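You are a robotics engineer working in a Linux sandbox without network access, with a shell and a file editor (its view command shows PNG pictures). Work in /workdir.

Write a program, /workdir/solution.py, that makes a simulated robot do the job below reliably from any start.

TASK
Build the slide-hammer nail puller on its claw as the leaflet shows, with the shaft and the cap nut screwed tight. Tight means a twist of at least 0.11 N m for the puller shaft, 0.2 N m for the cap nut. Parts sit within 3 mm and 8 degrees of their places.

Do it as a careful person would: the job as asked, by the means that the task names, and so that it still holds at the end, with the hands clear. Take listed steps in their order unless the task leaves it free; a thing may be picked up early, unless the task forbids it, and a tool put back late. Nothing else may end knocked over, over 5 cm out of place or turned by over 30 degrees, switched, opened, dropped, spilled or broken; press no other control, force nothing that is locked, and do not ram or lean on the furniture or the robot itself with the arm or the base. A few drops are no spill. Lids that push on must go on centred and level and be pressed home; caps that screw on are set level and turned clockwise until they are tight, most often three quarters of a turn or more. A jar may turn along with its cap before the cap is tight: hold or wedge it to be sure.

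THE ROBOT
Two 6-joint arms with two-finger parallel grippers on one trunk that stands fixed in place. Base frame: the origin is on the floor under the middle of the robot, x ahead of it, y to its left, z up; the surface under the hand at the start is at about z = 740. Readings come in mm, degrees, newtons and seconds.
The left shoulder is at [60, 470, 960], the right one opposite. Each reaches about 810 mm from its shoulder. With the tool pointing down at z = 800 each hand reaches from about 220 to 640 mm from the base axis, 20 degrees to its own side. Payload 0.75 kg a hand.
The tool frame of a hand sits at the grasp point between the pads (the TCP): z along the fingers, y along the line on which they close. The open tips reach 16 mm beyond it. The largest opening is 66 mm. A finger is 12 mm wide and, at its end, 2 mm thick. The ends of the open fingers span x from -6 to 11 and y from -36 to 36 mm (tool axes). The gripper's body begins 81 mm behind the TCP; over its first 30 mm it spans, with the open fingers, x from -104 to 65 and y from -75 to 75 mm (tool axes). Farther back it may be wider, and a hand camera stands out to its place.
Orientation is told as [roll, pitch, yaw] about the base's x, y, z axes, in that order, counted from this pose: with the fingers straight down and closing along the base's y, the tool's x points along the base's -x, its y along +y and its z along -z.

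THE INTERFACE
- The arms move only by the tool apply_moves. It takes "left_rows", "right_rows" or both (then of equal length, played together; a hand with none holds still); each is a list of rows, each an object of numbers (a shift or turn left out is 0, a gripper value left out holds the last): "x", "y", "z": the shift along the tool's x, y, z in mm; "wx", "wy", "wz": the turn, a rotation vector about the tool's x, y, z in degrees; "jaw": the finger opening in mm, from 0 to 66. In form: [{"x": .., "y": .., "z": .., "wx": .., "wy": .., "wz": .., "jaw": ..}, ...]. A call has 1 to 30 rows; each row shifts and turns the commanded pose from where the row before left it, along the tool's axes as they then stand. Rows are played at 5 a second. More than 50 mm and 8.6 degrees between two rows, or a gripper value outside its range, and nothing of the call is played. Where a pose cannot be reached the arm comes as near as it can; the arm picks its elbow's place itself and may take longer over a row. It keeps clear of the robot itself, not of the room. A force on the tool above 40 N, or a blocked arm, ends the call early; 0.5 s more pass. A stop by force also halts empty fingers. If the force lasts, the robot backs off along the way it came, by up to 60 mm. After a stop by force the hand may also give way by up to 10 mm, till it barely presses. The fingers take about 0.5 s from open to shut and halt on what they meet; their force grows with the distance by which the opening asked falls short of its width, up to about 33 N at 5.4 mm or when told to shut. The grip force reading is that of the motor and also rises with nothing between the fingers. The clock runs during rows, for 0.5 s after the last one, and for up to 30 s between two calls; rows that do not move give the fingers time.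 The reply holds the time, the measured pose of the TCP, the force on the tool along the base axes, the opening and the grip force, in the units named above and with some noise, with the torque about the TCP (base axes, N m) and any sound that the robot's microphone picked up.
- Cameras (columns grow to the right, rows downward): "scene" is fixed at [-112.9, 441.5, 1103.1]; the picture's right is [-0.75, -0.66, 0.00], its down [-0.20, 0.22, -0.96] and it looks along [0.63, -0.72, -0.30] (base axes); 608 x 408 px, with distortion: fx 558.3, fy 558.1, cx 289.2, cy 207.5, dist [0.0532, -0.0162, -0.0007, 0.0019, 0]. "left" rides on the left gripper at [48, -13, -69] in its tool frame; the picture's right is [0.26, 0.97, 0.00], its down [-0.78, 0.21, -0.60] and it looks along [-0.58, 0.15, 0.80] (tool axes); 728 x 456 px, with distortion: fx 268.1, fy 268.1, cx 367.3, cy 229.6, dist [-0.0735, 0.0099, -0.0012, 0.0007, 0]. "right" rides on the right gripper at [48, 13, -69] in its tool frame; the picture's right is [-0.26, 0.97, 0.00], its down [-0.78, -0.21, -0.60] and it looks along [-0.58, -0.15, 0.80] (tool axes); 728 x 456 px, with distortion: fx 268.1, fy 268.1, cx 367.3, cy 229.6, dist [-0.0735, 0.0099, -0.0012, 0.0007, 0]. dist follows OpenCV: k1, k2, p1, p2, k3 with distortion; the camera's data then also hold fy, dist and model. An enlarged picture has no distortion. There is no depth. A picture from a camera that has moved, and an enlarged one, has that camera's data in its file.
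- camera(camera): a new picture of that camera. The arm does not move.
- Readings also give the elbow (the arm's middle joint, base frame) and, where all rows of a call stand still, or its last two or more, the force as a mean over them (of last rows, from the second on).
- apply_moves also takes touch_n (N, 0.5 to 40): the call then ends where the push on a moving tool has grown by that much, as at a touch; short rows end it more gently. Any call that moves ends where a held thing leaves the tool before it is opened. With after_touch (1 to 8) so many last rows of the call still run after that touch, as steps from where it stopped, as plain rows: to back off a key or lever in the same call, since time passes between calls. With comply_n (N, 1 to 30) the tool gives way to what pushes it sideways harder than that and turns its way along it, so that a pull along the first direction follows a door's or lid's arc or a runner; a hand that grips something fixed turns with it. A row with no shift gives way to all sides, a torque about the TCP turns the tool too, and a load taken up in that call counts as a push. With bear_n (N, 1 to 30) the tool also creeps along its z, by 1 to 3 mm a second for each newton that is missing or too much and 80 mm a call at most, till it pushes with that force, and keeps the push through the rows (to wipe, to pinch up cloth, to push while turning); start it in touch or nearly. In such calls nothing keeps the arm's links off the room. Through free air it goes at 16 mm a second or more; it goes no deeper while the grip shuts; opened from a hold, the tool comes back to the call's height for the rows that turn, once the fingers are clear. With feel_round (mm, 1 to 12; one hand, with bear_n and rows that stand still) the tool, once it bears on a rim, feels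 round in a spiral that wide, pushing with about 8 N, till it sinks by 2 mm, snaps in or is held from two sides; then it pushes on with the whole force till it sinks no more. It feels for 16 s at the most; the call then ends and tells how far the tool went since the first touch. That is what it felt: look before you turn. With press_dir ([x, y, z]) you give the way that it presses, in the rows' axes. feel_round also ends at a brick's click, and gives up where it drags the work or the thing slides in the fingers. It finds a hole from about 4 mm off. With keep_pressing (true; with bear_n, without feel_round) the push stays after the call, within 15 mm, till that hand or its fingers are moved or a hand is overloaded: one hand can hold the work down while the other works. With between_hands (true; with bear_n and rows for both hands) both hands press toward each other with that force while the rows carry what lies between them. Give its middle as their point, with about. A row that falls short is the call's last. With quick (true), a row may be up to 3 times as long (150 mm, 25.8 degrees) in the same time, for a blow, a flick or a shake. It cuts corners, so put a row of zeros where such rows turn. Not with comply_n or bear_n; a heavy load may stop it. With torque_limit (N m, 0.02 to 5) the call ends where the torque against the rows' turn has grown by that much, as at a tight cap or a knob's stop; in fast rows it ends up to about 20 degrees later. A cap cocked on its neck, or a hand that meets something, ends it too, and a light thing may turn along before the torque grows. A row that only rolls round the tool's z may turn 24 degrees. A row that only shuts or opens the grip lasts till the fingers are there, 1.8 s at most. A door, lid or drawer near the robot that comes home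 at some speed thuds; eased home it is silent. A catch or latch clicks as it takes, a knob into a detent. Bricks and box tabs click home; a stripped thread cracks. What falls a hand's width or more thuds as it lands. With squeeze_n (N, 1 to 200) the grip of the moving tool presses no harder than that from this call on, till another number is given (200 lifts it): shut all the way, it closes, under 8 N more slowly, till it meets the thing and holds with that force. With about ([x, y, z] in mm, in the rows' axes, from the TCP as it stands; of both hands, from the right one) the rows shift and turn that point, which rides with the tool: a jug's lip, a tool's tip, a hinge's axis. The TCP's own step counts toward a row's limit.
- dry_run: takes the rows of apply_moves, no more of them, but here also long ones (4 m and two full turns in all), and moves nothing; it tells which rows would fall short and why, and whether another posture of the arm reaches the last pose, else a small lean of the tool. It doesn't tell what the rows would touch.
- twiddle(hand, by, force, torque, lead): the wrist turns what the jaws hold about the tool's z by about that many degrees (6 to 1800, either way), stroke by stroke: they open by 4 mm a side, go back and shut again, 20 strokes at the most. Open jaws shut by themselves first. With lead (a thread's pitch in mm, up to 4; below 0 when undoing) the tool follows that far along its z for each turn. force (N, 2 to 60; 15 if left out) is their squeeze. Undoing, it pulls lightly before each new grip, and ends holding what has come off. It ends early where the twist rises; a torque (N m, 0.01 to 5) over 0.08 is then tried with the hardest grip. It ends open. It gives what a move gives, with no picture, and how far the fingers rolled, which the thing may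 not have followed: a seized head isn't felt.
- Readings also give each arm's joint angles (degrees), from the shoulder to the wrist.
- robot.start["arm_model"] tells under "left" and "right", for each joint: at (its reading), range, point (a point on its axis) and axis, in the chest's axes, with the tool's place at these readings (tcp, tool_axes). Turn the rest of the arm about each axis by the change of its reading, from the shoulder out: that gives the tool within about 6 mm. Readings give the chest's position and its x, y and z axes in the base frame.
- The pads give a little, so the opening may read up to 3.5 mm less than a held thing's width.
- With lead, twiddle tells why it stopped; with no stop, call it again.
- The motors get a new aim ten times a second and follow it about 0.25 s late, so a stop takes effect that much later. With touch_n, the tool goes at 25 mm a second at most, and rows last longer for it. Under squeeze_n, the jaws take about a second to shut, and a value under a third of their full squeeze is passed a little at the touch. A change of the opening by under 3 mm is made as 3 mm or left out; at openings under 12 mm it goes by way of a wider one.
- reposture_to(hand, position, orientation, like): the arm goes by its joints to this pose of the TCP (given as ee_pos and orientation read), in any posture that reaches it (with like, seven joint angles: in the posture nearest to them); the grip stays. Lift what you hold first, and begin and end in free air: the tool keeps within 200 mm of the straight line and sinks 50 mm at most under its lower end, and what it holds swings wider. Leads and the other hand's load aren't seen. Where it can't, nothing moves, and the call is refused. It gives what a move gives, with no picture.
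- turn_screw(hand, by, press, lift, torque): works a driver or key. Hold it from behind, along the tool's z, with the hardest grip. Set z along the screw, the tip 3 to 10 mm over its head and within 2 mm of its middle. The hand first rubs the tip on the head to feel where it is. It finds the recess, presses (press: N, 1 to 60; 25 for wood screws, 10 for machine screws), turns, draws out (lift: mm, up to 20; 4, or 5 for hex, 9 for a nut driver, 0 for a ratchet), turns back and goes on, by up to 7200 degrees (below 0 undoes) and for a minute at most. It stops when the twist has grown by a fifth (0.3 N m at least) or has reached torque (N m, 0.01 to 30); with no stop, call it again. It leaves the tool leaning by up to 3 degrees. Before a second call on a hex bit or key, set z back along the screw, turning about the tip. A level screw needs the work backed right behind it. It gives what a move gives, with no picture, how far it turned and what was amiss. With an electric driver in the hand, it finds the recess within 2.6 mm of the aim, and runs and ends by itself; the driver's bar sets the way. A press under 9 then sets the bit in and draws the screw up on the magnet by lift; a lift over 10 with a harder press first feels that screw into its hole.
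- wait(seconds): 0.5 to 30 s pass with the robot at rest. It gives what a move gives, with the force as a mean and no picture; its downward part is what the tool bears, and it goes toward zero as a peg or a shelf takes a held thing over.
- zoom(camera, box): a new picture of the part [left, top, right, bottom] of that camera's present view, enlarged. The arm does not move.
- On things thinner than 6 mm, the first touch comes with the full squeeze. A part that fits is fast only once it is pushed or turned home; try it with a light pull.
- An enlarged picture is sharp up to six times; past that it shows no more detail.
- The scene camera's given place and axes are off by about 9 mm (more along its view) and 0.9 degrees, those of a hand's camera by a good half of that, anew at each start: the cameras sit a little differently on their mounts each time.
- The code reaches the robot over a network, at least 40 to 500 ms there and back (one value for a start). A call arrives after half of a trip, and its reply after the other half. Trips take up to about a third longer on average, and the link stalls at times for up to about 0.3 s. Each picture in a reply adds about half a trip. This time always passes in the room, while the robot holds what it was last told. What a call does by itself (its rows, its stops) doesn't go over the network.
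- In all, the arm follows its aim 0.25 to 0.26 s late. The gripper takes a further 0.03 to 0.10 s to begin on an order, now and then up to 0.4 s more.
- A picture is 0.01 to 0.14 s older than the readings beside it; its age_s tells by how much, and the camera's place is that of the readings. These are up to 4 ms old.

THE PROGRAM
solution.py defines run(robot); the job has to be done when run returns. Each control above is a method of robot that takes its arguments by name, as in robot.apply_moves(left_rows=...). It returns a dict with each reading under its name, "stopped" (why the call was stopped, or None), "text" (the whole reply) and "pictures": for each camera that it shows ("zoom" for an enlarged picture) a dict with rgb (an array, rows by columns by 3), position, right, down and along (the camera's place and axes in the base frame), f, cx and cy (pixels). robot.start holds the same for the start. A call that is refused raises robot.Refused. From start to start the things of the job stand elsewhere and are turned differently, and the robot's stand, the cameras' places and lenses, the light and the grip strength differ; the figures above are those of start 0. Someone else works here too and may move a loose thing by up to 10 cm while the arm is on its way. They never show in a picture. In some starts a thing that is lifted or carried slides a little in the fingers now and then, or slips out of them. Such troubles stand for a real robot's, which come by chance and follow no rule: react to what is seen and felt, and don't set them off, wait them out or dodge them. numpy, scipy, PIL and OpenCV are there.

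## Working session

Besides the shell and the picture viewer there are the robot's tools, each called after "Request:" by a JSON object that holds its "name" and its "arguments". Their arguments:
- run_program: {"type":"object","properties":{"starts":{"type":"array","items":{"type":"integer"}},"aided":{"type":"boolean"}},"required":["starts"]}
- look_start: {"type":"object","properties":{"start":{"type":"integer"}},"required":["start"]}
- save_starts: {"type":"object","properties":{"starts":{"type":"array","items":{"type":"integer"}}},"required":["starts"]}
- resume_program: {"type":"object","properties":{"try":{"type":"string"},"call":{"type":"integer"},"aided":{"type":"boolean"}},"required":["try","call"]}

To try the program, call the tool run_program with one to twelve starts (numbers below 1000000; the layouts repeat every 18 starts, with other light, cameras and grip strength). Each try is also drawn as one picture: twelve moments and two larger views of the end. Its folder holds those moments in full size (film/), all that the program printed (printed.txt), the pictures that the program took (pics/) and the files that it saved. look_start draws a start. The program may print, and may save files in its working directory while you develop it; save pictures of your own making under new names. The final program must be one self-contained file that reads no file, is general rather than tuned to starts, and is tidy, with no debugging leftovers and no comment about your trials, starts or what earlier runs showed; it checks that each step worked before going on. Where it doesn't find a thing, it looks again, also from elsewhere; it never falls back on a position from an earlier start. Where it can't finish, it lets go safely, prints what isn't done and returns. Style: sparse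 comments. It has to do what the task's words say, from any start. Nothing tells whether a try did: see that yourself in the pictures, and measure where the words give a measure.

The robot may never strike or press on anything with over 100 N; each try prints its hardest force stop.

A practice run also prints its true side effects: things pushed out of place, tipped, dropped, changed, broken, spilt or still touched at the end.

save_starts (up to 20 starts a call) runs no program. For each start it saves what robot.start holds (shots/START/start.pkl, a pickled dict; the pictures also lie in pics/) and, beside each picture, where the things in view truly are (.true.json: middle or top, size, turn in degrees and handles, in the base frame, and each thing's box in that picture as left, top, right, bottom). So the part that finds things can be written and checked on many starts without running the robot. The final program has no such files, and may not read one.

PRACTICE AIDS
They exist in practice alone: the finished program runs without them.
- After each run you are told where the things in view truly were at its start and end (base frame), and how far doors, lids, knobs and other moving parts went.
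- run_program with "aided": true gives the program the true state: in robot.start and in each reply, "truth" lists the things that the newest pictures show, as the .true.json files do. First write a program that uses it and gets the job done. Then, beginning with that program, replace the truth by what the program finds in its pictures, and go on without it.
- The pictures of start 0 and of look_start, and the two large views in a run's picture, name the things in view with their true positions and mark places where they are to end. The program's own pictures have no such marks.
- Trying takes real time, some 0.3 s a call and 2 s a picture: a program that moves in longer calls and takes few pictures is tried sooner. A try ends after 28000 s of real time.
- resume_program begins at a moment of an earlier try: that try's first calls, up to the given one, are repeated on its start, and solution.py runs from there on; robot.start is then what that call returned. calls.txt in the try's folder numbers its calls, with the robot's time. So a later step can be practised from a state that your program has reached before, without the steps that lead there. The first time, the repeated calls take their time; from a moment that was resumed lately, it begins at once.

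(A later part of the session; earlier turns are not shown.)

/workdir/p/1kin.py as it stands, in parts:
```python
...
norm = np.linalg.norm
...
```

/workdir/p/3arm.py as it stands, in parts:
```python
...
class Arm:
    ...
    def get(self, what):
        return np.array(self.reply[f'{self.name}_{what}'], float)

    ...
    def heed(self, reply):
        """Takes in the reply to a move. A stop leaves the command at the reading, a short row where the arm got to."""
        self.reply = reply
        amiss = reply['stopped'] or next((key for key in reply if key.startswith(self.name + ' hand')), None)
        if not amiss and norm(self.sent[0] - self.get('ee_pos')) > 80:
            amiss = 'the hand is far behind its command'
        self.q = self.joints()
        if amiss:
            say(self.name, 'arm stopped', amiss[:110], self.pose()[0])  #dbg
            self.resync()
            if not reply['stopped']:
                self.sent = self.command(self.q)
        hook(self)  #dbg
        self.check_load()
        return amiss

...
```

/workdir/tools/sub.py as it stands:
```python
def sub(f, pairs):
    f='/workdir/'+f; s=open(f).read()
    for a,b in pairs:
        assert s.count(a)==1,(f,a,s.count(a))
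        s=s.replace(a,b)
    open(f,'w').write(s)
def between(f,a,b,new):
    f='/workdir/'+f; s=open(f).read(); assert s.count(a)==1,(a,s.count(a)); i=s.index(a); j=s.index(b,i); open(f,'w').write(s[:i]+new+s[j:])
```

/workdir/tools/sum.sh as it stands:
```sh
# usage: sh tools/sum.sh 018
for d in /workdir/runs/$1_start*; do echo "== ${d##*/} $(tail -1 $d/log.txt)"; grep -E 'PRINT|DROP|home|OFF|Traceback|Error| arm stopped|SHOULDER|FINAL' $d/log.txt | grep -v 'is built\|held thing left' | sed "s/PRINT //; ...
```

```bash
cd /workdir; sh tools/sum.sh 034 170 14 | grep -v FINAL
```

```text
== 034_start110 1775 END
121 rubber buffer is no longer where it was.
170 right arm stopped the hand is far behind its command [ 406.1 -268.3 872.3]
170 OFF right [ 7.7 3.2 -28.9 -7. 14.3 125.7] [ 25.4 12.9 135.7 0.6 40.4 -159.1] ["right joints allow a turn about the tools z of"]
176 right arm stopped the hand is far behind its command [ 362. -310.1 834.4]
176 OFF right [ 3.8 1. -16.4 -3.5 8.5 71.3] [ 25.4 12.9 135.7 0.6 40.4 -159.1] ["right joints allow a turn about the tools z of"]
600 right arm stopped the hand is far behind its command [ 433.1 -298.1 876.2]
600 OFF right [ -20.4 16.7 -2.6 32.8 30.1 -116.9] [ 47.6 1.6 104.8 -38.2 28.9 43.9] ["right joints allow a turn about the tools z of"]
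607 right arm stopped the hand is far behind its command [ 480.6 -252.4 960.1]
607 OFF right [-15.1 7.2 -1.4 22.9 12.1 -65.7] [ 47.6 1.6 104.8 -38.2 28.9 43.9] ["right joints allow a turn about the tools z of"]
613 right arm stopped the hand is far behind its command [ 490.4 -222. 1022. ]
613 OFF right [-12.4 1.5 0.4 18. 0.3 -35.4] [ 47.6 1.6 104.8 -38.2 28.9 43.9] ["right joints allow a turn about the tools z of"]
646 SHOULDER 0
655 SHOULDER 1
690 right arm stopped the hand is far behind its command [ 326. -329.7 862.2]
== 034_start111 1814 END
156 right arm stopped the hand is far behind its command [ 511.7 -179.1 863.6]
156 OFF right [ 8.1 12.2 -32.2 -4.9 -24.4 -111.4] [ 26. 20.1 115.2 -2.9 75.4 170.3] ["right joints allow a turn about the tools z of"]
163 right arm stopped the hand is far behind its command [ 482. -215.3 863.5]
163 OFF right [ 6.5 7.7 -25.4 -3.7 -20.5 -90. ] [ 26. 20.1 115.2 -2.9 75.4 170.3] ["right joints allow a turn about the tools z of"]
170 right arm stopped the hand is far behind its command [ 465. -235. 866.6]
170 OFF right [ 5.6 4.9 -21.6 -3.1 -18.5 -76.7] [ 26. 20.1 115.2 -2.9 75.4 170.3] ["right joints allow a turn about the tools z of"]
177 right arm stopped the hand is far behind its command [ 452.8 -248.9 872.2]
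177 OFF right [ 4.7 2.4 -18.8 -2.2 -17.2 -69. ] [ 26. 20.1 115.2 -2.9 75.4 170.3] ["right joints allow a turn about the tools z of"]
177 right arm does not get to its place.
820 right arm stopped the hand is far behind its command [ 526.1 -134.1 1020.9]
820 OFF right [-16.8 11.9 -10.1 40.8 5.9 -56.5] [ 45.8 6.3 93.4 -14.8 35.1 23.4] ["right joints allow a turn about the tools z of"]
865 SHOULDER 0
992 right arm stopped the hand is far behind its command [ 505. -158.7 1028.3]
992 OFF right [-11.6 4.6 -3.8 9.2 5.6 -25.7] [41.2 11.1 85.3 6.6 46.9 -6.4] ["right joints allow a turn about the tools z of"]
== 034_start112 921 END
136 right arm stopped the hand is far behind its command [ 471.3 -188.9 850.7]
136 OFF right [ 17.7 8.9 -38.6 -37.3 2.4 189. ] [ 27.7 33.8 108. 10.5 74.4 -170. ] ["right joints allow a turn about the tools z of"]
142 right arm stopped the hand is far behind its command [ 428.9 -235.8 823.2]
142 OFF right [ 12.8 5.2 -27.1 -27.1 1.4 137.6] [ 27.7 33.8 108. 10.5 74.4 -170. ] ["right joints allow a turn about the tools z of"]
149 right arm stopped the hand is far behind its command [ 400.8 -258.4 811.3]
149 OFF right [ 9.9 3.5 -20.8 -20.9 0.9 105.7] [ 27.7 33.8 108. 10.5 74.4 -170. ] ["right joints allow a turn about the tools z of"]
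156 right arm stopped the hand is far behind its command [ 379.8 -272.4 807. ]
156 OFF right [ 7.8 2. -16.4 -16.4 0.8 83.9] [ 27.7 33.8 108. 10.5 74.4 -170. ] ["right joints allow a turn about the tools z of"]
156 right arm does not get to its place.
162 right arm stopped the hand is far behind its command [ 468.8 -203.4 825.4]
162 OFF right [ -1.7 -14.6 15.9 18.8 9.7 -79.2] [ 46. 57.6 58.1 -45.9 62.7 99. ] ["right joints allow a turn about the tools z of"]
230 right arm stopped the hand is far behind its command [ 482.8 -190.7 842.7]
230 OFF right [ 16.7 15.8 -49.4 -36.5 11.2 185.4] [ 27.5 34.2 107.3 10.5 75.2 -170.1] ["right joints allow a turn about the tools z of"]
237 right arm stopped the hand is far behind its command [ 488.2 -263. 865.4]
== 034_start113 1817 END
147 right arm stopped the hand is far behind its command [ 441. -193.7 819.7]
147 OFF right [ 7.5 18.3 -42.5 -8.9 19.4 171.4] [ 30.6 17.9 125.9 3.9 45.8 -159.6] ["right joints allow a turn about the tools z of"]
154 right arm stopped the hand is far behind its command [ 413.5 -219.3 849.8]
154 OFF right [ 6.1 9.6 -33.5 -6.5 19.8 128.6] [ 30.6 17.9 125.9 3.9 45.8 -159.6] ["right joints allow a turn about the tools z of"]
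161 right arm stopped the hand is far behind its command [ 392.9 -242.2 836.2]
161 OFF right [ 4.3 6.5 -24.9 -4.5 14.8 96.3] [ 30.6 17.9 125.9 3.9 45.8 -159.6] ["right joints allow a turn about the tools z of"]
168 right arm stopped the hand is far behind its command [ 377.7 -258. 827.9]
168 OFF right [ 3. 4.4 -19.2 -3.2 11.5 74.8] [ 30.6 17.9 125.9 3.9 45.8 -159.6] ["right joints allow a turn about the tools z of"]
168 right arm does not get to its place.
175 right arm stopped the hand is far behind its command [ 426.7 -185.9 814.8]
175 OFF right [ 4.5 -16.4 25.2 6.8 -6.9 -99.9] [ 35.1 51.9 60.7 -11.2 70.3 108.4] ["right joints allow a turn about the tools z of"]
254 right arm stopped the hand is far behind its command [ 383.4 -249.5 799.2]
254 OFF right [ 2.6 8. -18.5 -0.2 5. 42.3] [ 30.5 18.1 125.6 3.9 46. -159.7] ["right joints allow a turn about the tools z of"]
301 right arm stopped the hand is far behind its command [ 426.3 -191.2 800.3]
== 034_start114 1424 END
444 right arm stopped the hand is far behind its command [ 440. -236.5 862.3]
444 OFF right [ -16.4 17.1 -1.2 25.3 28.4 -102.2] [ 45.5 5.8 98.8 -17.9 27.9 28.6] ["right joints allow a turn about the tools z of"]
451 right arm stopped the hand is far behind its command [ 486.3 -188.1 964.1]
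451 OFF right [-12.8 6.8 -0.5 20.1 10. -54.1] [ 45.5 5.8 98.8 -17.9 27.9 28.6] ["right joints allow a turn about the tools z of"]
558 SHOULDER 0
568 SHOULDER 1
622 right arm stopped the hand is far behind its command [ 505.5 -197.5 1035.4]
622 OFF right [ -5.2 3.3 2. -24.5 10.3 37.8] [ 45.8 6. 93.8 -15.3 33.4 25.4] ["right joints allow a turn about the tools z of"]
752 right arm stopped the hand is far behind its command [ 518.2 -210.1 929.8]
752 OFF right [-12.6 14.1 -2.8 -2.7 9.2 72. ] [41.4 20.6 66.5 5.4 70.5 -3.8] ["right joints allow a turn about the tools z of"]
758 right arm stopped the hand is far behind its command [ 511.8 -173.5 1002.7]
758 OFF right [-10.1 6.3 -2.5 0.8 4.7 26. ] [41.4 20.6 66.5 5.4 70.5 -3.8] ["right joints allow a turn about the tools z of"]
924 right arm stopped the hand is far behind its command [ 480.3 -179.1 982.7]
924 OFF right [-11.2 5.7 1.8 7.2 8.8 -57.8] [41.4 19.5 68.4 5.5 68.4 -3.8] ["right joints allow a turn about the tools z of"]
== 034_start115 1908 END
140 anvil ring is no longer where it was.
196 right arm stopped the hand is far behind its command [ 481.4 -259.4 831.9]
196 OFF right [ -3.9 14.2 -37.5 -3.9 12.8 94.5] [ 31. 18.2 125. 4.3 44.8 -159.3] ["right joints allow a turn about the tools z of"]
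203 right arm stopped the hand is far behind its command [ 395.3 -280.1 810.7]
203 OFF right [ -1.8 6.2 -17.9 -1.8 6.2 45.6] [ 31. 18.2 125. 4.3 44.8 -159.3] ["right joints allow a turn about the tools z of"]
692 right arm stopped the hand is far behind its command [ 401.6 -251.6 883.4]
692 OFF right [ -14.5 17.7 -5.9 28.9 42.7 -133. ] [ 51.6 6.7 97.4 -37.2 31.4 50.4] ["right joints allow a turn about the tools z of"]
699 right arm stopped the hand is far behind its command [ 438.5 -195.4 957.6]
699 OFF right [ -8.4 9.4 -7. 19.4 29.2 -82.4] [ 51.6 6.7 97.4 -37.2 31.4 50.4] ["right joints allow a turn about the tools z of"]
892 right arm stopped the hand is far behind its command [ 508. -215.1 1005.9]
892 OFF right [ -4.8 12.3 -8.1 -23. 27. 49.5] [ 48.4 5. 95.2 -20.9 30. 28.4] ["right joints allow a turn about the tools z of"]
1377 right arm stopped the hand is far behind its command [ 489. -179.2 976. ]
1377 OFF right [-11. 10. -4. 3.6 11.1 -58.6] [ 42.6 19.5 68.2 4.5 67.2 -11.6] ["right joints allow a turn about the tools z of"]
1802 home [-0. -6.4 -0. ]
== 034_start116 2308 END
124 anvil ring is no longer where it was.
643 right arm stopped the hand is far behind its command [ 462.6 -278.7 877.5]
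643 OFF right [ -19.9 32.6 -24.5 32.5 62.4 -147.8] [ 42. 6.6 94.3 -26.1 30. 33.1] ["right joints allow a turn about the tools z of"]
650 right arm stopped the hand is far behind its command [ 483.9 -265.9 919.5]
650 OFF right [ -18. 24.1 -20.9 29.4 52.5 -125.2] [ 42. 6.6 94.3 -26.1 30. 33.1] ["right joints allow a turn about the tools z of"]
657 right arm stopped the hand is far behind its command [ 490.4 -254.1 950.3]
657 OFF right [ -15.7 19.2 -19.3 26.2 47.6 -109.5] [ 42. 6.6 94.3 -26.1 30. 33.1] ["right joints allow a turn about the tools z of"]
663 right arm stopped the hand is far behind its command [ 492.7 -246.3 979.9]
663 OFF right [-13.8 14.6 -17.4 23.3 43.5 -98.5] [ 42. 6.6 94.3 -26.1 30. 33.1] ["right joints allow a turn about the tools z of"]
663 right arm does not get to its place.
670 right arm stopped the hand is far behind its command [ 464.1 -268.3 918.8]
670 OFF right [ 5.2 -18.6 6.3 -7.4 -19. 48.6] [ 18.9 52.1 63.8 12.2 111. -158.5] ["right joints allow a turn about the tools z of"]
757 right arm stopped the hand is far behind its command [ 456. -280.7 874.3]
757 OFF right [ -16.9 34.2 -25.8 25.2 65.2 -158.5] [ 42. 6.7 93.7 -25.2 31.1 32.1] ["right joints allow a turn about the tools z of"]
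== 034_start117 1685 END
470 right arm stopped the hand is far behind its command [ 383.7 -274.2 881.9]
470 OFF right [ -15.3 17.1 -3.1 38.9 35. -143. ] [ 50.4 1.5 104.2 -45.9 33.4 58.3] ["right joints allow a turn about the tools z of"]
476 right arm stopped the hand is far behind its command [ 429.2 -231.8 954.2]
476 OFF right [ -8.9 9.4 -5.5 25.8 24.6 -89.2] [ 50.4 1.5 104.2 -45.9 33.4 58.3] ["right joints allow a turn about the tools z of"]
548 right arm stopped the hand is far behind its command [ 244.7 -205.7 876.4]
548 OFF right [ 0.6 -15. -1.6 -5.5 8.3 13.6] [ 29. 29.2 128.7 56.8 56.2 -153.6] ["right joints allow a turn about the tools z of"]
568 right arm stopped the hand is far behind its command [ 445.8 -224.1 935.3]
568 OFF right [-13.7 6.5 5.9 34.1 3. -61.4] [ 48.1 0.7 104.9 -36.2 28.4 42.7] ["right joints allow a turn about the tools z of"]
623 right arm stopped the hand is far behind its command [ 461.7 -296.7 925.3]
623 OFF right [ 11.8 -21.1 10.3 -17.8 -12.2 65.3] [ 12. 55.7 57.5 18. 109.9 -152.8] ["right joints allow a turn about the tools z of"]
648 right arm stopped the hand is far behind its command [ 485.3 -300.9 886.3]
648 OFF right [ -29.3 38.6 -33.4 42. 59.2 -146.5] [ 47.7 -0.1 102.1 -32.8 30.9 38.9] ["right joints allow a turn about the tools z of"]
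655 right arm stopped the hand is far behind its command [ 487.2 -277. 931.2]
655 OFF right [ -23.6 28.6 -27.6 35.1 49.7 -120.3] [ 47.7 -0.1 102.1 -32.8 30.9 38.9] ["right joints allow a turn about the tools z of"]
== 034_start123 1443 END
129 left arm stopped the hand is far behind its command [424.7 117.7 806. ]
129 OFF left [ -16.6 1.5 -8.8 10.5 -6.7 -100.5] [-29.8 43.2 79. -4.8 76.4 161.3] ["left joints allow a turn about the tools z of"]
803 right arm stopped the hand is far behind its command [580.7 -74. 950.3]
803 OFF right [-10.7 5.3 2.5 17.9 7.5 -38. ] [ 47.4 39. 45.4 -15.7 50.8 20.6] ["right joints allow a turn about the tools z of"]
1439 home [ 0. -0.5 -0. ]
== 034_start124 1493 END
617 sliding weight is no longer where it was.
667 right arm stopped the hand is far behind its command [ 447.7 -156. 884.2]
667 OFF right [ -12.7 25. -16.7 23.2 57.8 -111.2] [45.8 20.6 73.8 -7.9 37.6 6.3] ["right joints allow a turn about the tools z of"]
674 right arm stopped the hand is far behind its command [ 476.4 -138. 934.8]
674 OFF right [-11.6 18. -15.9 20.2 48.2 -89.4] [45.8 20.6 73.8 -7.9 37.6 6.3] ["right joints allow a turn about the tools z of"]
680 right arm stopped the hand is far behind its command [ 491. -129.5 974.3]
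680 OFF right [-11. 13.1 -14.8 18.5 42.1 -76.2] [45.8 20.6 73.8 -7.9 37.6 6.3] ["right joints allow a turn about the tools z of"]
687 right arm stopped the hand is far behind its command [ 496.7 -123.5 1008.5]
687 OFF right [-10.3 9.3 -13.9 17.4 38.1 -66.6] [45.8 20.6 73.8 -7.9 37.6 6.3] ["right joints allow a turn about the tools z of"]
687 right arm does not get to its place.
694 right arm stopped the hand is far behind its command [ 451.5 -145.7 927.8]
694 OFF right [ 2.4 -16.4 2.5 -5.4 -20.1 44.8] [ 31.4 57.4 53.7 20.9 115. -147.2] ["right joints allow a turn about the tools z of"]
776 right arm stopped the hand is far behind its command [ 442.2 -159.1 865.9]
776 OFF right [ -12.7 24.3 -11.8 23.1 53.3 -112.7] [45.8 20.7 73.3 -7.8 38.2 6.2] ["right joints allow a turn about the tools z of"]
```

```bash
cd /workdir; awk '/STATE .* sliding weight/{f=1} f' runs/034_start110/log.txt | head -48 | cut -c1-200
```

```text
682 STATE 402 sliding weight
690 right arm stopped the hand is far behind its command [ 326.  -329.7  862.2]
690 OFF right [  7.9 -28.2  42.2 -18.6 -20.5  44.9] [  20.4   55.3   58.6   16.5  111.4 -152.1] ["right joints allow a turn about the tool's z of"]
695 confirm 14 sliding weight share 0.69 moved [-0.7 -0.4  0.3] lean [ 0. -0. -0.]
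697   way 41.5 [ 0.6  0.6 -2.5] [0. 0. 0.] [-1.8 -1.   1.4] 57.8
698   way 27.8 [ 0.5  0.3 -1. ] [-0.6 -0.5  2. ] [-7.5 -1.8  2.3] 57.8
699   way 14.0 [ 0.4 -1.8 -0.4] [-1.  -0.8  2.8] [-6.6 -2.7  1.7] 57.8
700   way 10.5 [0.3 0.8 0.5] [-1.3  0.9  3.1] [-7.2 -3.7  2.2] 57.8
701   way 7.0 [-0.2 -0.2  0.1] [-1.5  0.4  2.9] [-7.1 -2.9  2.7] 57.8
702   way 3.5 [-0.3 -0.2 -0.3] [-1.4  0.6  2.9] [-7.9 -2.8  3. ] 57.8
703   way 0.0 [ 0.1 -1.   0.3] [-1.2  0.7  3. ] [-7.2 -3.3  2.5] 57.8
705 picked sliding weight right F [-0.5 -0.1  3.5] T [-0.1, -0.03, -0.08] o 37.8  [('sliding w', [430.0, -274.0, 769.0], -27.0, 0, [740.0, 798.0])]
707   way 65.3 [-0.3  2.1 -5.4] [-1.3  1.3  3. ] [ 7.1  1.9 -6.3] 37.8
707 mount sliding weight right 0.0 [ 0.  0. 11. 11. 26.] 1 30.8
714 right arm stopped the hand is far behind its command [ 468.5 -253.   903.6]
714 OFF right [ -23.1   39.   -38.    42.9   64.7 -147.4] [ 47.5   0.9 101.5 -34.2  32.4  39.3] ["right joints allow a turn about the tool's z of"]
721 right arm stopped the hand is far behind its command [ 471.  -239.9  937.3]
721 OFF right [ -18.9   30.2  -31.8   36.    55.3 -123.2] [ 47.5   0.9 101.5 -34.2  32.4  39.3] ["right joints allow a turn about the tool's z of"]
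727 right arm stopped the hand is far behind its command [ 469.  -231.7  964.4]
727 OFF right [ -16.1   23.9  -27.3   31.7   49.2 -107.8] [ 47.5   0.9 101.5 -34.2  32.4  39.3] ["right joints allow a turn about the tool's z of"]
734 right arm stopped the hand is far behind its command [ 465.5 -227.6  985.4]
734 OFF right [-14.3  19.3 -24.1  29.   45.1 -97.4] [ 47.5   0.9 101.5 -34.2  32.4  39.3] ["right joints allow a turn about the tool's z of"]
734 PRINT Trying again: the right arm does not get to its place.
741 right arm stopped the hand is far behind its command [ 444.2 -249.2  936.1]
741 OFF right [  6.6 -22.3  10.3 -10.3 -15.   47.7] [  20.5   55.1   58.6   16.9  112.1 -151.8] ["right joints allow a turn about the tool's z of"]
757   way 41.5 [2.1 2.  8.2] [-1.3  1.3  3. ] [-2.6 -1.4 -2.2] 37.8
758   way 27.8 [ 1.1 -0.1  2.9] [-3.2 -0.5 -3.5] [-2.  -0.5 -2.7] 37.8
759   way 14.0 [-0.9 -1.5 -0.2] [-4.1 -0.4 -5.8] [-8.1 -3.7 -2.2] 37.8
760   way 10.5 [ 0.6  0.5 -0.1] [-3.3  1.  -5.7] [-7.4 -3.  -2.5] 37.8
762   way 7.0 [ 0.2 -0.4  1.2] [-3.7  0.7 -5.6] [-7.3 -2.9 -2.1] 37.8
763   way 3.5 [-0.1 -0.7 -0.2] [-3.8  0.9 -6.1] [-5.3 -2.5 -1.7] 37.8
764   way 0.0 [ 0.3 -0.3  0.1] [-3.7  1.4 -6. ] [-9.2 -4.  -1.4] 37.8
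765   way -2.0 [ 0.4 -0.2  2.1] [-3.9  1.5 -6. ] [-8.5 -4.6  1.6] 37.8
768   way 55.3 [-1.6  3.7 -5.5] [-4.1  1.6 -6. ] [ 7.5  2.3 -2.3] 57.8
769 confirm 15 sliding weight share 0.69 moved [0.2 0.3 0.1] lean [ 0. -0. -0.]
785 search 16 sliding weight share 0 moved None lean [-0.  0.  0.]
785 spots []
796 search 17 sliding weight share 0 moved None lean [-0.  0.  0.]
796 spots [('sliding', [432.0, -275.0], 0.73)]
805 resting [0.54, 0.49, 0.22, 0.18, 0.22, 0.18, 0.2, 0.15, 0.2, 0.15, 0.2, 0.14, 0.17, 0.14]
812 resting 18 sliding weight share 0.6 moved None lean [-0.  0.  0.]
823 confirm 19 sliding weight share 0.71 moved [-0.8 -0.1  0. ] lean [-0.  0. -0.]
824   way 41.5 [2.7 1.2 0.3] [0. 0. 0.] [-1.9 -0.2  1.4] 57.8
825   way 27.8 [1.6 0.7 0.3] [-2.5 -1.1 -0.2] [-2.3 -0.1  2.1] 57.8
827   way 14.0 [-0.3  0.2 -0.6] [-3.9 -1.7 -0.5] [ 5.2  0.8 -3.7] 57.8
828   way 10.5 [0.1 0.4 0.7] [-3.6 -1.9 -0.1] [ 4.9 -0.1 -3.1] 57.8
829   way 7.0 [-0.6  0.  -0.3] [-3.6 -2.1 -0.4] [ 5.7  1.1 -3.2] 57.8
830   way 3.5 [ 0.9 -0.4  1.1] [-3.3 -2.1 -0.3] [ 3.9  0.1 -1.7] 57.8
```

```bash
cd /workdir; cat > /tmp/e.py <<'E'
exec(open('tools/sub.py').read())
sub('p/3arm.py',[
("""        if not amiss and norm(self.sent[0] - self.get('ee_pos')) > 80:
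            amiss = 'the hand is far behind its command'
""",""),
])
E
python /tmp/e.py; for k in 111 113 114 115 116 123; do echo == $k; awk '/STATE .* cap nut/{f=1} f' runs/034_start$k/log.txt | grep -E 'started|reach|friction|  mark|PRINT| home |  push|FINAL' | sed 's/\[(.anvi.*claw/claw/' | cut -c1-150; awk '/STATE .* cap nut/{f=1} f' runs/034_start$k/log.txt | grep -c ' stroke '; done
```

```text
== 111
1348 started cap nut right F [-4.  -5.6 -1.8] T [-0.07, 0.0, 0.13] o 26.6  [('cap nut', [450.0, -98.0, 1008.0], -71.0, 0, [998.0, 1018.0])]
1359 reach cap nut right 1 48 108.81 -26.19 [-3.1 -0.   7.3]
1375 friction [3. 9. 3. 3. 3. 3. 6. 9. 9. 9.]
1383   mark 95.31 0.12 27.3 [ 0.1 -0.3  0.1] [61.0, -85.0]
1385   mark 68.31 0.09 27.3 [ 0.  -0.3  0.2] [61.0, -112.0]
1387   mark 54.81 0.1 27.3 [0.1 0.2 0.3] [60.0, -126.0]
1403   mark 95.31 0.08 26.6 [ 0.4 -0.1  0.1] [60.0, 139.0]
1407   mark 54.81 0.11 26.6 [0.4 0.3 0.1] [60.0, 99.0]
1424   mark 95.31 0.09 27.3 [ 0.2  0.1 -0.1] [60.0, 4.0]
1428   mark 54.81 0.09 27.3 [-0.5  0.1 -0.1] [60.0, -36.0]
1447   mark 68.31 0.08 26.6 [0.6 0.3 0.2] [59.0, -158.0]
1465   mark 95.31 0.12 27.3 [ 0.3 -0.2 -0. ] [59.0, 94.0]
1486   mark 95.31 0.11 26.6 [ 0.4 -0.  -0. ] [59.0, -41.0]
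1507   mark 95.31 0.1 27.3 [ 0.2  0.3 -0. ] [59.0, -176.0]
1510   mark 68.31 0.09 27.3 [-0.3  0.4  0.1] [59.0, 157.0]
1528   mark 95.31 0.09 26.6 [-0.  -0.3 -0.2] [59.0, 49.0]
1549   mark 95.31 0.11 27.3 [-0.6 -0.4 -0.2] [59.0, -86.0]
1569   mark 95.31 0.14 26.6 [0.  0.1 0.1] [59.0, 139.0]
1590   mark 95.31 0.11 27.3 [-0.6  0.1  0. ] [59.0, 4.0]
1594   mark 54.81 0.09 27.3 [-1.7  0.4  0.2] [59.0, -36.0]
1598   mark 14.31 0.09 27.3 [-1.9  1.7  0.5] [59.0, -76.0]
1611   mark 95.31 0.1 26.6 [0.6 0.  0. ] [59.0, -130.0]
1636   mark 54.81 0.09 27.3 [-0.9  0.7  0.2] [59.0, 54.0]
1652   mark 95.31 0.11 26.6 [-0.3  0.   0. ] [59.0, -40.0]
1655   mark 68.31 0.11 26.6 [-1.   0.3  0.1] [59.0, -67.0]
1672   mark 95.31 0.11 27.3 [-0.4 -0.4  0.1] [59.0, -176.0]
1676   mark 54.81 0.09 26.9 [-1.5  0.9  0.1] [59.0, 144.0]
1693   mark 95.31 0.09 26.6 [-0.6 -0.   0.1] [58.0, 49.0]
1696   mark 68.31 0.14 26.6 [-1.5  0.7 -0.1] [52.0, 22.0]
1697   mark 54.81 0.16 26.6 [-1.8  1.   0.1] [48.0, 9.0]
1698   mark 41.31 0.13 26.6 [-1.8  1.7  0.2] [43.0, -4.0]
1699   mark 27.81 0.22 26.6 [-3.   2.1  0.3] [36.0, -17.0]
1701   mark 14.31 0.3 26.6 [-2.8  2.3  0.4] [32.0, -30.0]
1702   mark 0.81 0.5 26.6 [-2.6  2.4  0.2] [32.0, -41.0]
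1704   mark -12.69 0.33 27.3 [-2.1  3.   0.1] [32.0, -41.0]
1731 home [-0.  -4.2 -0. ]
1742   push [-0.2 -0.2 -0. ] [ 3.   4.1 -2.8]
1743   push [-0.9 -0.5 -0.1] [ 4.1  6.8 -2.8]
1744   push [-1.3 -0.9 -0.2] [ 3.7  6.5 -2.8]
1745   push [-1.6 -2.  -0. ] [ 5.7  6.8 -4.6]
1746   push [-1.7 -2.5 -0. ] [ 6.6  8.7 -5.4]
1747   push [-1.9 -3.   0. ] [ 6.8  8.9 -5.3]
1767 home [-0.  -3.1 -0. ]
1784   push [-0.7 -0.2 -0.1] [ 2.4  4.6 -3.3]
1785   push [-0.9 -0.7 -0.1] [ 3.6  5.7 -3.6]
1786   push [-1.4 -1.3  0.3] [ 5.9  7.8 -4.3]
1787   push [-1.7 -1.7  0.2] [ 6.7  8.3 -5.3]
1788   push [-2.  -1.8  0.1] [ 7.5  9.9 -5.3]
1789   push [-2.2 -2.1  0.1] [ 7.2 11.5 -6.7]
1809 home [-0.  -1.9 -0. ]
1809 PRINT The nail puller is built, with the shaft and the cap nut tight.
1814 FINAL claw [[450.0, -81.0, 765.0]]
16
== 113
1347 started cap nut right F [-4.  -5.2 -0.6] T [0.35, 0.01, 0.13] o 26.6  [('cap nut', [448.0, -99.0, 1008.0], 116.0, 1, [998.0, 1018.0])]
1358 reach cap nut right 1 48 108.27 -26.73 [-5.2 -1.6  2.6]
1373 friction [ 6.  8.  6.  5.  5.  7.  7.  9. 10. 10.]
1380   mark 94.77 0.1 26.9 [ 0.2  0.3 -0.3] [52.0, 103.0]
1400   mark 94.77 0.09 26.9 [ 0.7 -0.1 -0.1] [51.0, -30.0]
1478   mark 94.77 0.14 26.9 [ 0.5 -0.2 -0.2] [51.0, 152.0]
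1578   mark 94.77 0.08 26.6 [ 0.5 -0.  -0. ] [50.0, -162.0]
1676   mark 94.77 0.12 27.2 [0.3 0.5 0.1] [47.0, -116.0]
1677   mark 81.27 0.12 26.9 [-0.5  0.4  0. ] [45.0, -130.0]
1679   mark 67.77 0.11 26.9 [-1.   0.6  0. ] [41.0, -143.0]
1680   mark 54.27 0.13 26.9 [-1.3  1.2 -0.1] [36.0, -157.0]
1681   mark 40.77 0.11 26.9 [-1.3  1.6 -0. ] [31.0, -169.0]
1683   mark 27.27 0.28 26.9 [-1.8  1.7 -0.2] [24.0, 178.0]
1684   mark 13.77 0.12 26.9 [-2.2  2.   0.1] [24.0, 174.0]
1685   mark 0.27 0.27 26.6 [-1.7  2.6  0.3] [24.0, 168.0]
1687   mark -13.23 0.47 26.9 [-2.1  2.6 -0.1] [23.0, 159.0]
1688   mark -26.73 0.2 27.2 [-0.3  1.7 -0. ] [23.0, 159.0]
1696   mark 94.77 0.28 27.2 [-0.9  3.1  0. ] [23.0, 159.0]
1697   mark 81.27 0.4 26.6 [-2.4  4.4 -0. ] [23.0, 159.0]
1699   mark 67.77 0.29 27.2 [-0.8  3.4  0. ] [23.0, 159.0]
1700   mark 54.27 0.23 26.6 [-1.6  4.   0.4] [24.0, 159.0]
1701   mark 40.77 0.21 27.2 [-1.   2.8  0.5] [23.0, 158.0]
1702   mark 27.27 0.11 26.9 [-2.   1.5  0.6] [24.0, 158.0]
1704   mark 13.77 0.44 26.9 [-2.2  2.7  0.7] [23.0, 158.0]
1705   mark 0.27 0.1 26.9 [-0.3  2.7  0.8] [24.0, 158.0]
1706   mark -13.23 0.4 26.9 [0.  2.4 0.9] [23.0, 158.0]
1707   mark -26.73 0.21 27.2 [-1.3  3.4  0.9] [23.0, 158.0]
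1716   mark 94.77 0.27 27.2 [-1.5  3.1 -0.1] [23.0, 157.0]
1717   mark 81.27 0.24 26.2 [-2.   3.6  0.3] [24.0, 157.0]
1718   mark 67.77 0.28 26.6 [-1.1  5.   0.2] [23.0, 157.0]
1719   mark 54.27 0.27 25.9 [0.3 6.5 0.3] [23.0, 157.0]
1743 home [-0.  -3.1 -0. ]
1754   push [ 0.  -0.2  0. ] [ 3.8  4.9 -4. ]
1755   push [-0.5 -1.3  0.2] [ 4.1  7.7 -2.9]
1756   push [-0.5 -1.8  0.2] [ 5.2  8.1 -4.6]
1757   push [-1.  -2.2  0.1] [ 8.2 10.6 -7.1]
1774 home [-0.  -2.3 -0. ]
1789   push [-0.1  0.   0.1] [ 2.5  3.5 -3.4]
1790   push [-0.2 -0.3 -0. ] [ 3.1  6.8 -2.6]
1791   push [-0.3 -0.4  0.1] [ 2.7  6.3 -2.8]
1792   push [-0.8 -1.6  0.1] [ 3.9  7.3 -2.5]
1793   push [-1.  -2.   0.1] [ 5.   8.6 -4.1]
1794   push [-1.  -2.3  0. ] [ 5.4  8.  -5. ]
1811 home [-0.  -1.8 -0. ]
1811 PRINT The nail puller is built, with the shaft and the cap nut tight.
1817 FINAL claw [[450.0, -81.0, 765.0]]
18
== 114
1045 started cap nut right F [-4.3 -6.3 -1.7] T [0.02, 0.03, 0.1] o 26.4  [('cap nut', [450.0, -99.0, 1008.0], 134.0, 0, [998.0, 1018.0])]
1055 reach cap nut right 1 48 108.08 -26.92 [1.  1.8 8.9]
1068 friction [ 7. 11.  7.  3.  3.  4.  6.  6.  8.  8.]
1108   mark 94.58 0.12 27.1 [ 0.5  0.7 -0.1] [59.0, -148.0]
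1113   mark 27.08 0.11 27.1 [-0.  -0.   0.2] [59.0, 144.0]
1118   mark -26.92 0.1 27.1 [ 1.  -0.6 -0.1] [59.0, 90.0]
1128   mark 54.08 0.09 26.4 [0.6 1.1 0.2] [59.0, 37.0]
1143   mark 94.58 0.09 27.1 [ 0.4  0.  -0.1] [59.0, -57.0]
1146   mark 54.08 0.11 27.1 [0.7 0.3 0.1] [59.0, -98.0]
1152   mark -26.92 0.1 27.1 [ 0.8 -0.2 -0.2] [59.0, -179.0]
1163   mark 54.08 0.08 26.4 [ 1.2  0.8 -0.1] [59.0, 127.0]
1169   mark -26.92 0.08 26.4 [ 2.1  0.  -0.3] [59.0, 47.0]
1180   mark 54.08 0.12 27.1 [-1.   0.3  0. ] [59.0, -8.0]
1194   mark 94.58 0.1 26.7 [1.3 0.3 0.2] [59.0, -103.0]
1197   mark 54.08 0.09 26.4 [ 1. -0. -0.] [59.0, -143.0]
1216   mark 27.08 0.08 27.1 [0.3 0.2 0.1] [59.0, 55.0]
1228   mark 94.58 0.1 26.4 [1.4 0.9 0. ] [59.0, -13.0]
1245   mark 94.58 0.11 27.1 [ 1.5  0.9 -0.3] [59.0, -148.0]
1262   mark 94.58 0.09 26.4 [0.8 0.4 0.1] [59.0, 77.0]
1270   mark 0.08 0.09 26.4 [-0.3  0.9 -0. ] [59.0, -16.0]
1296   mark 94.58 0.09 26.4 [0.2 0.8 0.1] [59.0, 168.0]
1321   mark -13.42 0.1 27.1 [ 0.1  1.5 -0.4] [59.0, -74.0]
1322   mark -26.92 0.09 27.1 [ 1.   1.3 -0.5] [59.0, -87.0]
1330   mark 94.58 0.15 26.4 [0.8 0.8 0.1] [57.0, -102.0]
1331   mark 81.08 0.09 26.4 [ 0.7  0.8 -0.1] [55.0, -115.0]
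1332   mark 67.58 0.14 26.4 [0.7 1.3 0.1] [53.0, -128.0]
1333   mark 54.08 0.16 26.4 [ 0.9  0.8 -0.3] [49.0, -141.0]
1334   mark 40.58 0.08 26.4 [ 0.2  1.4 -0.2] [44.0, -155.0]
1335   mark 27.08 0.2 26.4 [-1.   1.1 -0.3] [38.0, -167.0]
1336   mark 13.58 0.32 26.4 [ 0.4  1.3 -0.3] [32.0, 179.0]
1337   mark 0.08 0.47 26.4 [ 0.3  1.6 -0.4] [32.0, 169.0]
1339   mark -13.42 0.27 27.1 [ 0.9  1.4 -0.6] [32.0, 166.0]
1340   mark -26.92 0.14 26.7 [ 2.8 -0.1 -0.7] [32.0, 166.0]
1347   mark 94.58 0.15 26.7 [ 0.8  0.4 -0.1] [32.0, 166.0]
1348   mark 81.08 0.33 27.1 [ 0.6  1.  -0.4] [32.0, 165.0]
1349   mark 67.58 0.15 27.1 [ 0.5  1.8 -0.3] [32.0, 165.0]
1350   mark 54.08 0.39 26.7 [ 0.7  2.3 -0.4] [32.0, 165.0]
1351   mark 40.58 0.1 27.1 [-0.1  2.9 -0.2] [32.0, 165.0]
1352   mark 27.08 0.42 26.7 [-0.2  2.5 -0.3] [32.0, 165.0]
1353   mark 13.58 0.28 27.1 [-0.1  3.4 -0.4] [32.0, 165.0]
1354   mark 0.08 0.3 26.4 [ 0.7  2.5 -0.6] [32.0, 165.0]
1356   mark -13.42 0.23 27.1 [ 1.7  2.4 -0.7] [32.0, 164.0]
1357   mark -26.92 0.12 26.4 [ 2.9  0.9 -0.9] [32.0, 165.0]
1366   mark 81.08 0.34 27.1 [-1.4  5.   0. ] [32.0, 164.0]
1367   mark 67.58 0.11 27.1 [-0.6  3.5 -0.3] [32.0, 164.0]
1368   mark 54.08 0.37 26.4 [-0.6  4.4 -0.2] [32.0, 164.0]
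1371   mark 13.58 0.23 23.8 [6.  2.4 1.3] [32.0, 164.0]
1390 home [-0.  -3.4 -0. ]
1400   push [-0.1 -0.2 -0. ] [ 1.7  5.8 -0.3]
1400   push [-0.2 -0.9  0.2] [ 5.2  6.3 -1.9]
1401   push [-1.1 -1.4  0.3] [ 5.9  8.1 -5.6]
1402   push [-1.3 -1.7  0.4] [ 7.8  9.7 -5.1]
1403   push [-1.4 -1.8  0.4] [ 6.8 10.1 -5.4]
1404   push [-1.8 -2.   0.2] [ 9.9 12.9 -7.3]
1419 home [-0.  -1.5 -0. ]
1419 PRINT The nail puller is built, with the shaft and the cap nut tight.
1424 FINAL claw [[450.0, -81.0, 765.0]]
18
== 115
1413 started cap nut right F [-4.4 -6.4 -0.8] T [-0.15, -0.01, 0.08] o 26.7  [('cap nut', [449.0, -99.0, 1008.0], 75.0, 0, [998.0, 1018.0])]
1426 reach cap nut right 1 48 113.67 -26.33 [-0.1  0.4  8.1]
1442 friction [ 4.  4.  4. -1.  1.  1.  6.  7.  7.  7.]
1452   mark 71.67 0.09 26.7 [-0.6 -0.3  0.1] [52.0, 32.0]
1454   mark 57.67 0.11 26.7 [ 0.1 -0.4  0. ] [52.0, 18.0]
1457   mark 29.67 0.1 26.7 [-0.3 -0.4  0.4] [51.0, -11.0]
1471   mark 99.67 0.11 27.0 [0.3 0.7 0.3] [51.0, -81.0]
1476   mark 57.67 0.11 27.0 [0.5 0.2 0.1] [51.0, -123.0]
1493   mark 99.67 0.09 26.7 [-0.8  0.3  0.1] [51.0, 138.0]
1497   mark 57.67 0.1 26.7 [ 0.1 -0.2  0.4] [51.0, 97.0]
1500   mark 29.67 0.11 26.7 [0.4 0.4 0.4] [51.0, 70.0]
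1518   mark 57.67 0.1 26.7 [1.3 0.5 0.2] [51.0, -43.0]
1521   mark 29.67 0.09 26.4 [1.9 0.7 0.5] [51.0, -71.0]
1537   mark 99.67 0.12 27.0 [-1.  -0.3  0. ] [51.0, -142.0]
1539   mark 71.67 0.08 27.0 [-0.7 -0.4 -0. ] [51.0, -170.0]
1541   mark 57.67 0.09 27.0 [-0.6 -0.3 -0. ] [51.0, 176.0]
1559   mark 99.67 0.09 26.7 [0.2 0.1 0.1] [51.0, 78.0]
1563   mark 57.67 0.13 26.7 [0.9 0.3 0.1] [51.0, 36.0]
1566   mark 29.67 0.11 26.7 [1.3 0.7 0.8] [51.0, 9.0]
1584   mark 57.67 0.1 26.4 [0.6 0.4 0.2] [51.0, -103.0]
1603   mark 99.67 0.08 27.0 [0.8 0.5 0.1] [51.0, 157.0]
1607   mark 57.67 0.09 27.0 [1.6 0.4 0.2] [51.0, 115.0]
1610   mark 29.67 0.09 27.0 [0.2 0.4 0.4] [51.0, 87.0]
1624   mark 99.67 0.1 27.0 [1.1 1.7 0.3] [51.0, 16.0]
1626   mark 85.67 0.09 27.0 [0.7 1.5 0.2] [51.0, 2.0]
1647   mark 99.67 0.1 26.4 [1.2 0.9 0.2] [51.0, -123.0]
1651   mark 57.67 0.09 26.4 [ 1.9  1.2 -0.2] [51.0, -165.0]
1668   mark 99.67 0.09 27.0 [ 0.8  1.  -0. ] [51.0, 96.0]
1673   mark 57.67 0.12 27.0 [1.3 1.2 0.1] [51.0, 53.0]
1691   mark 99.67 0.09 27.0 [1.2 2.1 0.4] [51.0, -45.0]
1695   mark 57.67 0.11 27.0 [0.9 1.8 0. ] [51.0, -87.0]
1712   mark 99.67 0.11 26.4 [1.6 1.2 0.4] [51.0, 176.0]
1713   mark 85.67 0.08 26.4 [0.9 1.5 0.5] [51.0, 162.0]
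1716   mark 57.67 0.15 26.4 [2.  1.9 0.2] [51.0, 134.0]
1734   mark 99.67 0.09 27.0 [ 1.3  1.3 -0.1] [51.0, 36.0]
1738   mark 57.67 0.11 27.0 [ 1.2  2.1 -0.1] [51.0, -6.0]
1741   mark 29.67 0.09 27.0 [0.4 3.5 0.3] [51.0, -35.0]
1746   mark -26.33 0.08 27.0 [-0.5  5.1 -0.2] [51.0, -90.0]
1757   mark 85.67 0.1 27.0 [0.3 2.2 0.3] [51.0, -119.0]
1762   mark 29.67 0.12 26.7 [-0.8  3.5  0.1] [46.0, -173.0]
1763   mark 15.67 0.1 26.7 [-0.9  4.3 -0. ] [42.0, 173.0]
1765   mark 1.67 0.14 26.7 [-0.8  4.7 -0.1] [38.0, 160.0]
1766   mark -12.33 0.18 26.7 [-1.   5.5 -0.3] [34.0, 149.0]
1768   mark -26.33 0.25 26.7 [-1.2  6.1 -0.2] [27.0, 136.0]
1777   mark 99.67 0.33 26.7 [ 1.5  2.1 -0.1] [24.0, 121.0]
1779   mark 85.67 0.42 26.7 [0.9 2.  0. ] [24.0, 108.0]
1802 home [-0.  -6.4 -0. ]
1814   push [-0.2 -0.4  0.2] [ 2.4  3.8 -3.1]
1815   push [-0.3 -0.5  0.2] [ 3.1  6.3 -3. ]
1816   push [-0.9 -0.7  0.3] [ 4.2  7.8 -4.3]
1817   push [-1.  -1.6  0.3] [ 6.4  8.9 -4.4]
1818   push [-1.4 -2.3  0.6] [ 8.6 10.7 -6.7]
1837 home [-0.  -4.8 -0. ]
1853   push [-0.  -0.3  0. ] [ 0.3  2.9 -1.3]
1854   push [-0.1 -0.4  0.1] [ 2.4  4.5 -1.9]
1856   push [-0.2 -0.7  0. ] [ 3.8  5.7 -3.1]
1857   push [-0.5 -1.1  0.1] [ 4.9  7.2 -3.1]
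1858   push [-0.8 -1.6 -0. ] [ 5.   8.1 -4. ]
1859   push [-1.  -1.9 -0. ] [ 5.6  9.  -4.3]
1860   push [-1.1 -2.4 -0.1] [ 7.  10.6 -4.6]
1879 home [-0.  -3.7 -0. ]
1895   push [-0.2 -0.3 -0. ] [ 2.2  4.7 -0.9]
1896   push [-0.4 -0.5 -0. ] [ 2.6  5.2 -2. ]
1898   push [-1.3 -1.3 -0. ] [ 4.5  7.6 -3.4]
1899   push [-1.5 -1.6 -0. ] [ 4.5  8.1 -3.2]
1900   push [-1.5 -2.   0. ] [ 6.7  9.4 -4.2]
1903 PRINT The nail puller is built, with the shaft and the cap nut tight.
1908 FINAL claw []
16
== 116
1931 started cap nut right F [-2.5 -5.7  0.9] T [0.08, -0.11, 0.04] o 26.5  [('cap nut', [500.0, -149.0, 1008.0], 129.0, 0, [998.0, 1018.0])]
1940 reach cap nut right 1 48 101.6 -33.4 [ 0.4  1.4 -1.6]
1953 friction [ 5.  5.  4.  4.  3.  3.  3.  7. 10.  7.]
1963   mark 61.1 0.11 27.0 [-0.  -1.3  0. ] [60.0, 88.0]
1980   mark 74.6 0.08 26.7 [-0.8 -0.1 -0.1] [59.0, -34.0]
1985   mark 20.6 0.11 26.5 [-0.3  0.1  0.3] [59.0, -87.0]
1986   mark 7.1 0.09 26.5 [-0.7 -0.8  0.4] [59.0, -100.0]
2035   mark 88.1 0.08 27.2 [0.4 0.1 0.2] [59.0, -64.0]
2036   mark 74.6 0.08 27.2 [-0.3 -0.1  0. ] [59.0, -77.0]
2053   mark 88.1 0.09 26.5 [-0.4 -0.2  0.3] [59.0, 161.0]
2054   mark 74.6 0.09 26.5 [-0.5 -0.   0.2] [59.0, 148.0]
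2078   mark 7.1 0.08 27.0 [-1.   0.2  0.2] [59.0, -54.0]
2089   mark 88.1 0.1 26.5 [-0.5 -1.3  0.1] [59.0, -108.0]
2096   mark 7.1 0.08 26.5 [-1.9 -1.4  0.5] [59.0, 171.0]
2108   mark 88.1 0.09 27.2 [ 0.5 -0.  -0.1] [59.0, 117.0]
2127   mark 88.1 0.13 26.5 [-0.9 -1.7  0.1] [59.0, -18.0]
2128   mark 74.6 0.1 26.5 [-0.1 -0.8 -0. ] [59.0, -31.0]
2146   mark 74.6 0.13 27.2 [-1.2 -0.9  0.3] [59.0, -166.0]
2170   mark 7.1 0.11 26.5 [-3.5  0.5  0.3] [59.0, -8.0]
2181   mark 88.1 0.09 27.2 [-0.7 -0.6 -0. ] [59.0, -62.0]
2185   mark 47.6 0.08 27.0 [-2.1 -0.5 -0.1] [59.0, -102.0]
2192   mark -33.4 0.08 27.0 [-2.1  0.1  0.3] [59.0, 178.0]
2200   mark 88.1 0.1 26.5 [-0.7 -1.9  0.1] [59.0, 164.0]
2218   mark 88.1 0.08 27.2 [-1.  -1.6  0.2] [59.0, 29.0]
2228   mark -33.4 0.12 27.2 [-1.  -2.9  0.5] [55.0, -92.0]
2236   mark 88.1 0.12 26.5 [-0.6 -0.6  0.1] [51.0, -106.0]
2238   mark 74.6 0.12 26.5 [-1.2 -0.5 -0.1] [48.0, -119.0]
2239   mark 61.1 0.12 26.5 [-1.  -0.6 -0.1] [44.0, -133.0]
2240   mark 47.6 0.21 26.5 [-0.4 -0.4 -0.2] [37.0, -146.0]
2241   mark 34.1 0.21 26.5 [-0.4  0.3  0.2] [32.0, -159.0]
2242   mark 20.6 0.32 26.5 [-0.6  0.2  0.4] [32.0, -173.0]
2243   mark 7.1 0.35 26.9 [-0.9 -0.1  0.4] [32.0, 177.0]
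2244   mark -6.4 0.19 27.4 [-1.8 -0.2  0.2] [32.0, 176.0]
2245   mark -19.9 0.33 26.5 [-3.9  1.2  0.1] [32.0, 176.0]
2247   mark -33.4 0.27 26.7 [-3.8  3.2  0.3] [32.0, 176.0]
2254   mark 88.1 0.37 27.2 [-1.5 -1.7 -0.2] [32.0, 175.0]
2256   mark 74.6 0.14 26.9 [-2.3 -3.1 -0.4] [32.0, 175.0]
2257   mark 61.1 0.38 27.0 [-1.8 -3.  -0.3] [32.0, 175.0]
2258   mark 47.6 0.11 27.0 [-1.6 -1.9  0.1] [32.0, 175.0]
2259   mark 34.1 0.25 26.9 [-1.8 -0.7  0.3] [32.0, 175.0]
2260   mark 20.6 0.16 27.2 [-1.2 -0.   0.6] [32.0, 174.0]
2261   mark 7.1 0.35 26.5 [-2.6  0.3  0.6] [32.0, 174.0]
2262   mark -6.4 0.28 27.4 [-1.2  0.3  0.6] [32.0, 174.0]
2263   mark -19.9 0.22 26.5 [-3.3  1.4  0.6] [32.0, 174.0]
2265   mark -33.4 0.33 27.2 [-1.8  0.5  0.4] [32.0, 174.0]
2273   mark 88.1 0.31 27.2 [-1.5 -0.2  0.2] [32.0, 173.0]
2274   mark 74.6 0.13 27.0 [-1.4 -2.4  0.3] [32.0, 173.0]
2275   mark 61.1 0.39 26.9 [-1.7 -3.1  0.2] [32.0, 173.0]
2276   mark 47.6 0.13 27.0 [-1.8 -1.6  0.4] [32.0, 173.0]
2277   mark 34.1 0.31 26.9 [-2.2 -0.8  0.9] [32.0, 173.0]
2278   mark 20.6 0.2 27.2 [-2.7 -0.6  1.4] [32.0, 173.0]
2279   mark 7.1 0.27 26.5 [-4.6 -0.5  1.2] [32.0, 173.0]
2280   mark -6.4 0.25 27.2 [-4.9  0.   1. ] [32.0, 173.0]
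2283   mark -33.4 0.31 26.9 [-4.6  2.4  1.1] [32.0, 172.0]
2304 home [-0.  -0.2 -0. ]
2304 PRINT The nail puller is built, with the shaft and the cap nut tight.
2308 FINAL claw [[500.0, -131.0, 765.0]]
18
== 123
1069 started cap nut left F [-9.1  5.6 -3. ] T [0.03, -0.2, 0.07] o 27.0  [('cap nut', [550.0, 1.0, 1008.0], 145.0, 0, [998.0, 1018.0])]
1081 reach cap nut left -1 90 6.57 -98.43 [ -3.1   0.4 -15.3]
1090 friction [ 9.  9.  6.  6.  6. 14. 16. 18.]
1126   mark -32.8 0.08 26.4 [-0.3 -1.1 -0.3] [69.0, -107.0]
1256   mark -6.55 0.1 27.2 [ 0.3 -2.3 -0. ] [69.0, 53.0]
1285   mark -6.55 0.09 27.2 [ 0.5 -1.1 -0.2] [68.0, -157.0]
1330   mark -19.68 0.09 26.2 [ 0.6 -1.4 -0.2] [68.0, -125.0]
1343   mark -6.55 0.1 27.2 [ 1.1 -1.5 -0.3] [68.0, 143.0]
1378   mark -98.43 0.1 27.2 [-0.5 -2.6 -1. ] [61.0, -159.0]
1387   mark -6.55 0.1 26.4 [ 1.5 -1.1 -0.1] [57.0, -171.0]
1388   mark -19.68 0.21 26.4 [ 1.1 -1.4 -0.5] [53.0, 176.0]
1389   mark -32.8 0.16 26.4 [ 0.2 -1.5 -0.6] [46.0, 163.0]
1390   mark -45.93 0.23 26.4 [ 0.7 -1.4 -0.7] [42.0, 150.0]
1391   mark -59.05 0.42 26.8 [ 0.  -1.6 -1. ] [42.0, 140.0]
1392   mark -72.18 0.16 27.4 [-0.3 -1.8 -0.9] [42.0, 140.0]
1393   mark -85.3 0.26 26.4 [-0.7 -2.1 -1.1] [42.0, 140.0]
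1394   mark -98.43 0.19 27.0 [-1.4 -4.2 -1.3] [42.0, 139.0]
1401   mark -6.55 0.34 27.0 [ 2.1 -0.5 -0.1] [42.0, 139.0]
1402   mark -19.68 0.27 26.0 [ 1.3 -2.1 -0.1] [42.0, 139.0]
1403   mark -32.8 0.31 24.7 [ 0.7 -3.9 -0.2] [42.0, 139.0]
1404   mark -45.93 0.18 24.5 [-0.7 -5.9 -0.6] [42.0, 139.0]
1409   mark -6.55 0.32 27.2 [ 1.5 -0.7 -0.3] [42.0, 138.0]
1410   mark -19.68 0.09 27.0 [ 0.8 -1.4 -0.4] [42.0, 138.0]
1411   mark -32.8 0.4 26.8 [ 0.9 -1.5 -0.3] [42.0, 138.0]
1412   mark -45.93 0.15 26.2 [-0.6 -3.8 -1. ] [42.0, 138.0]
1413   mark -59.05 0.16 25.5 [-2.2 -6.4 -0.9] [42.0, 138.0]
1414   mark -72.18 0.17 24.7 [-3.4 -8.7 -0.9] [42.0, 138.0]
1439 home [ 0.  -0.5 -0. ]
1439 PRINT The nail puller is built, with the shaft and the cap nut tight.
1443 FINAL claw []
23
```

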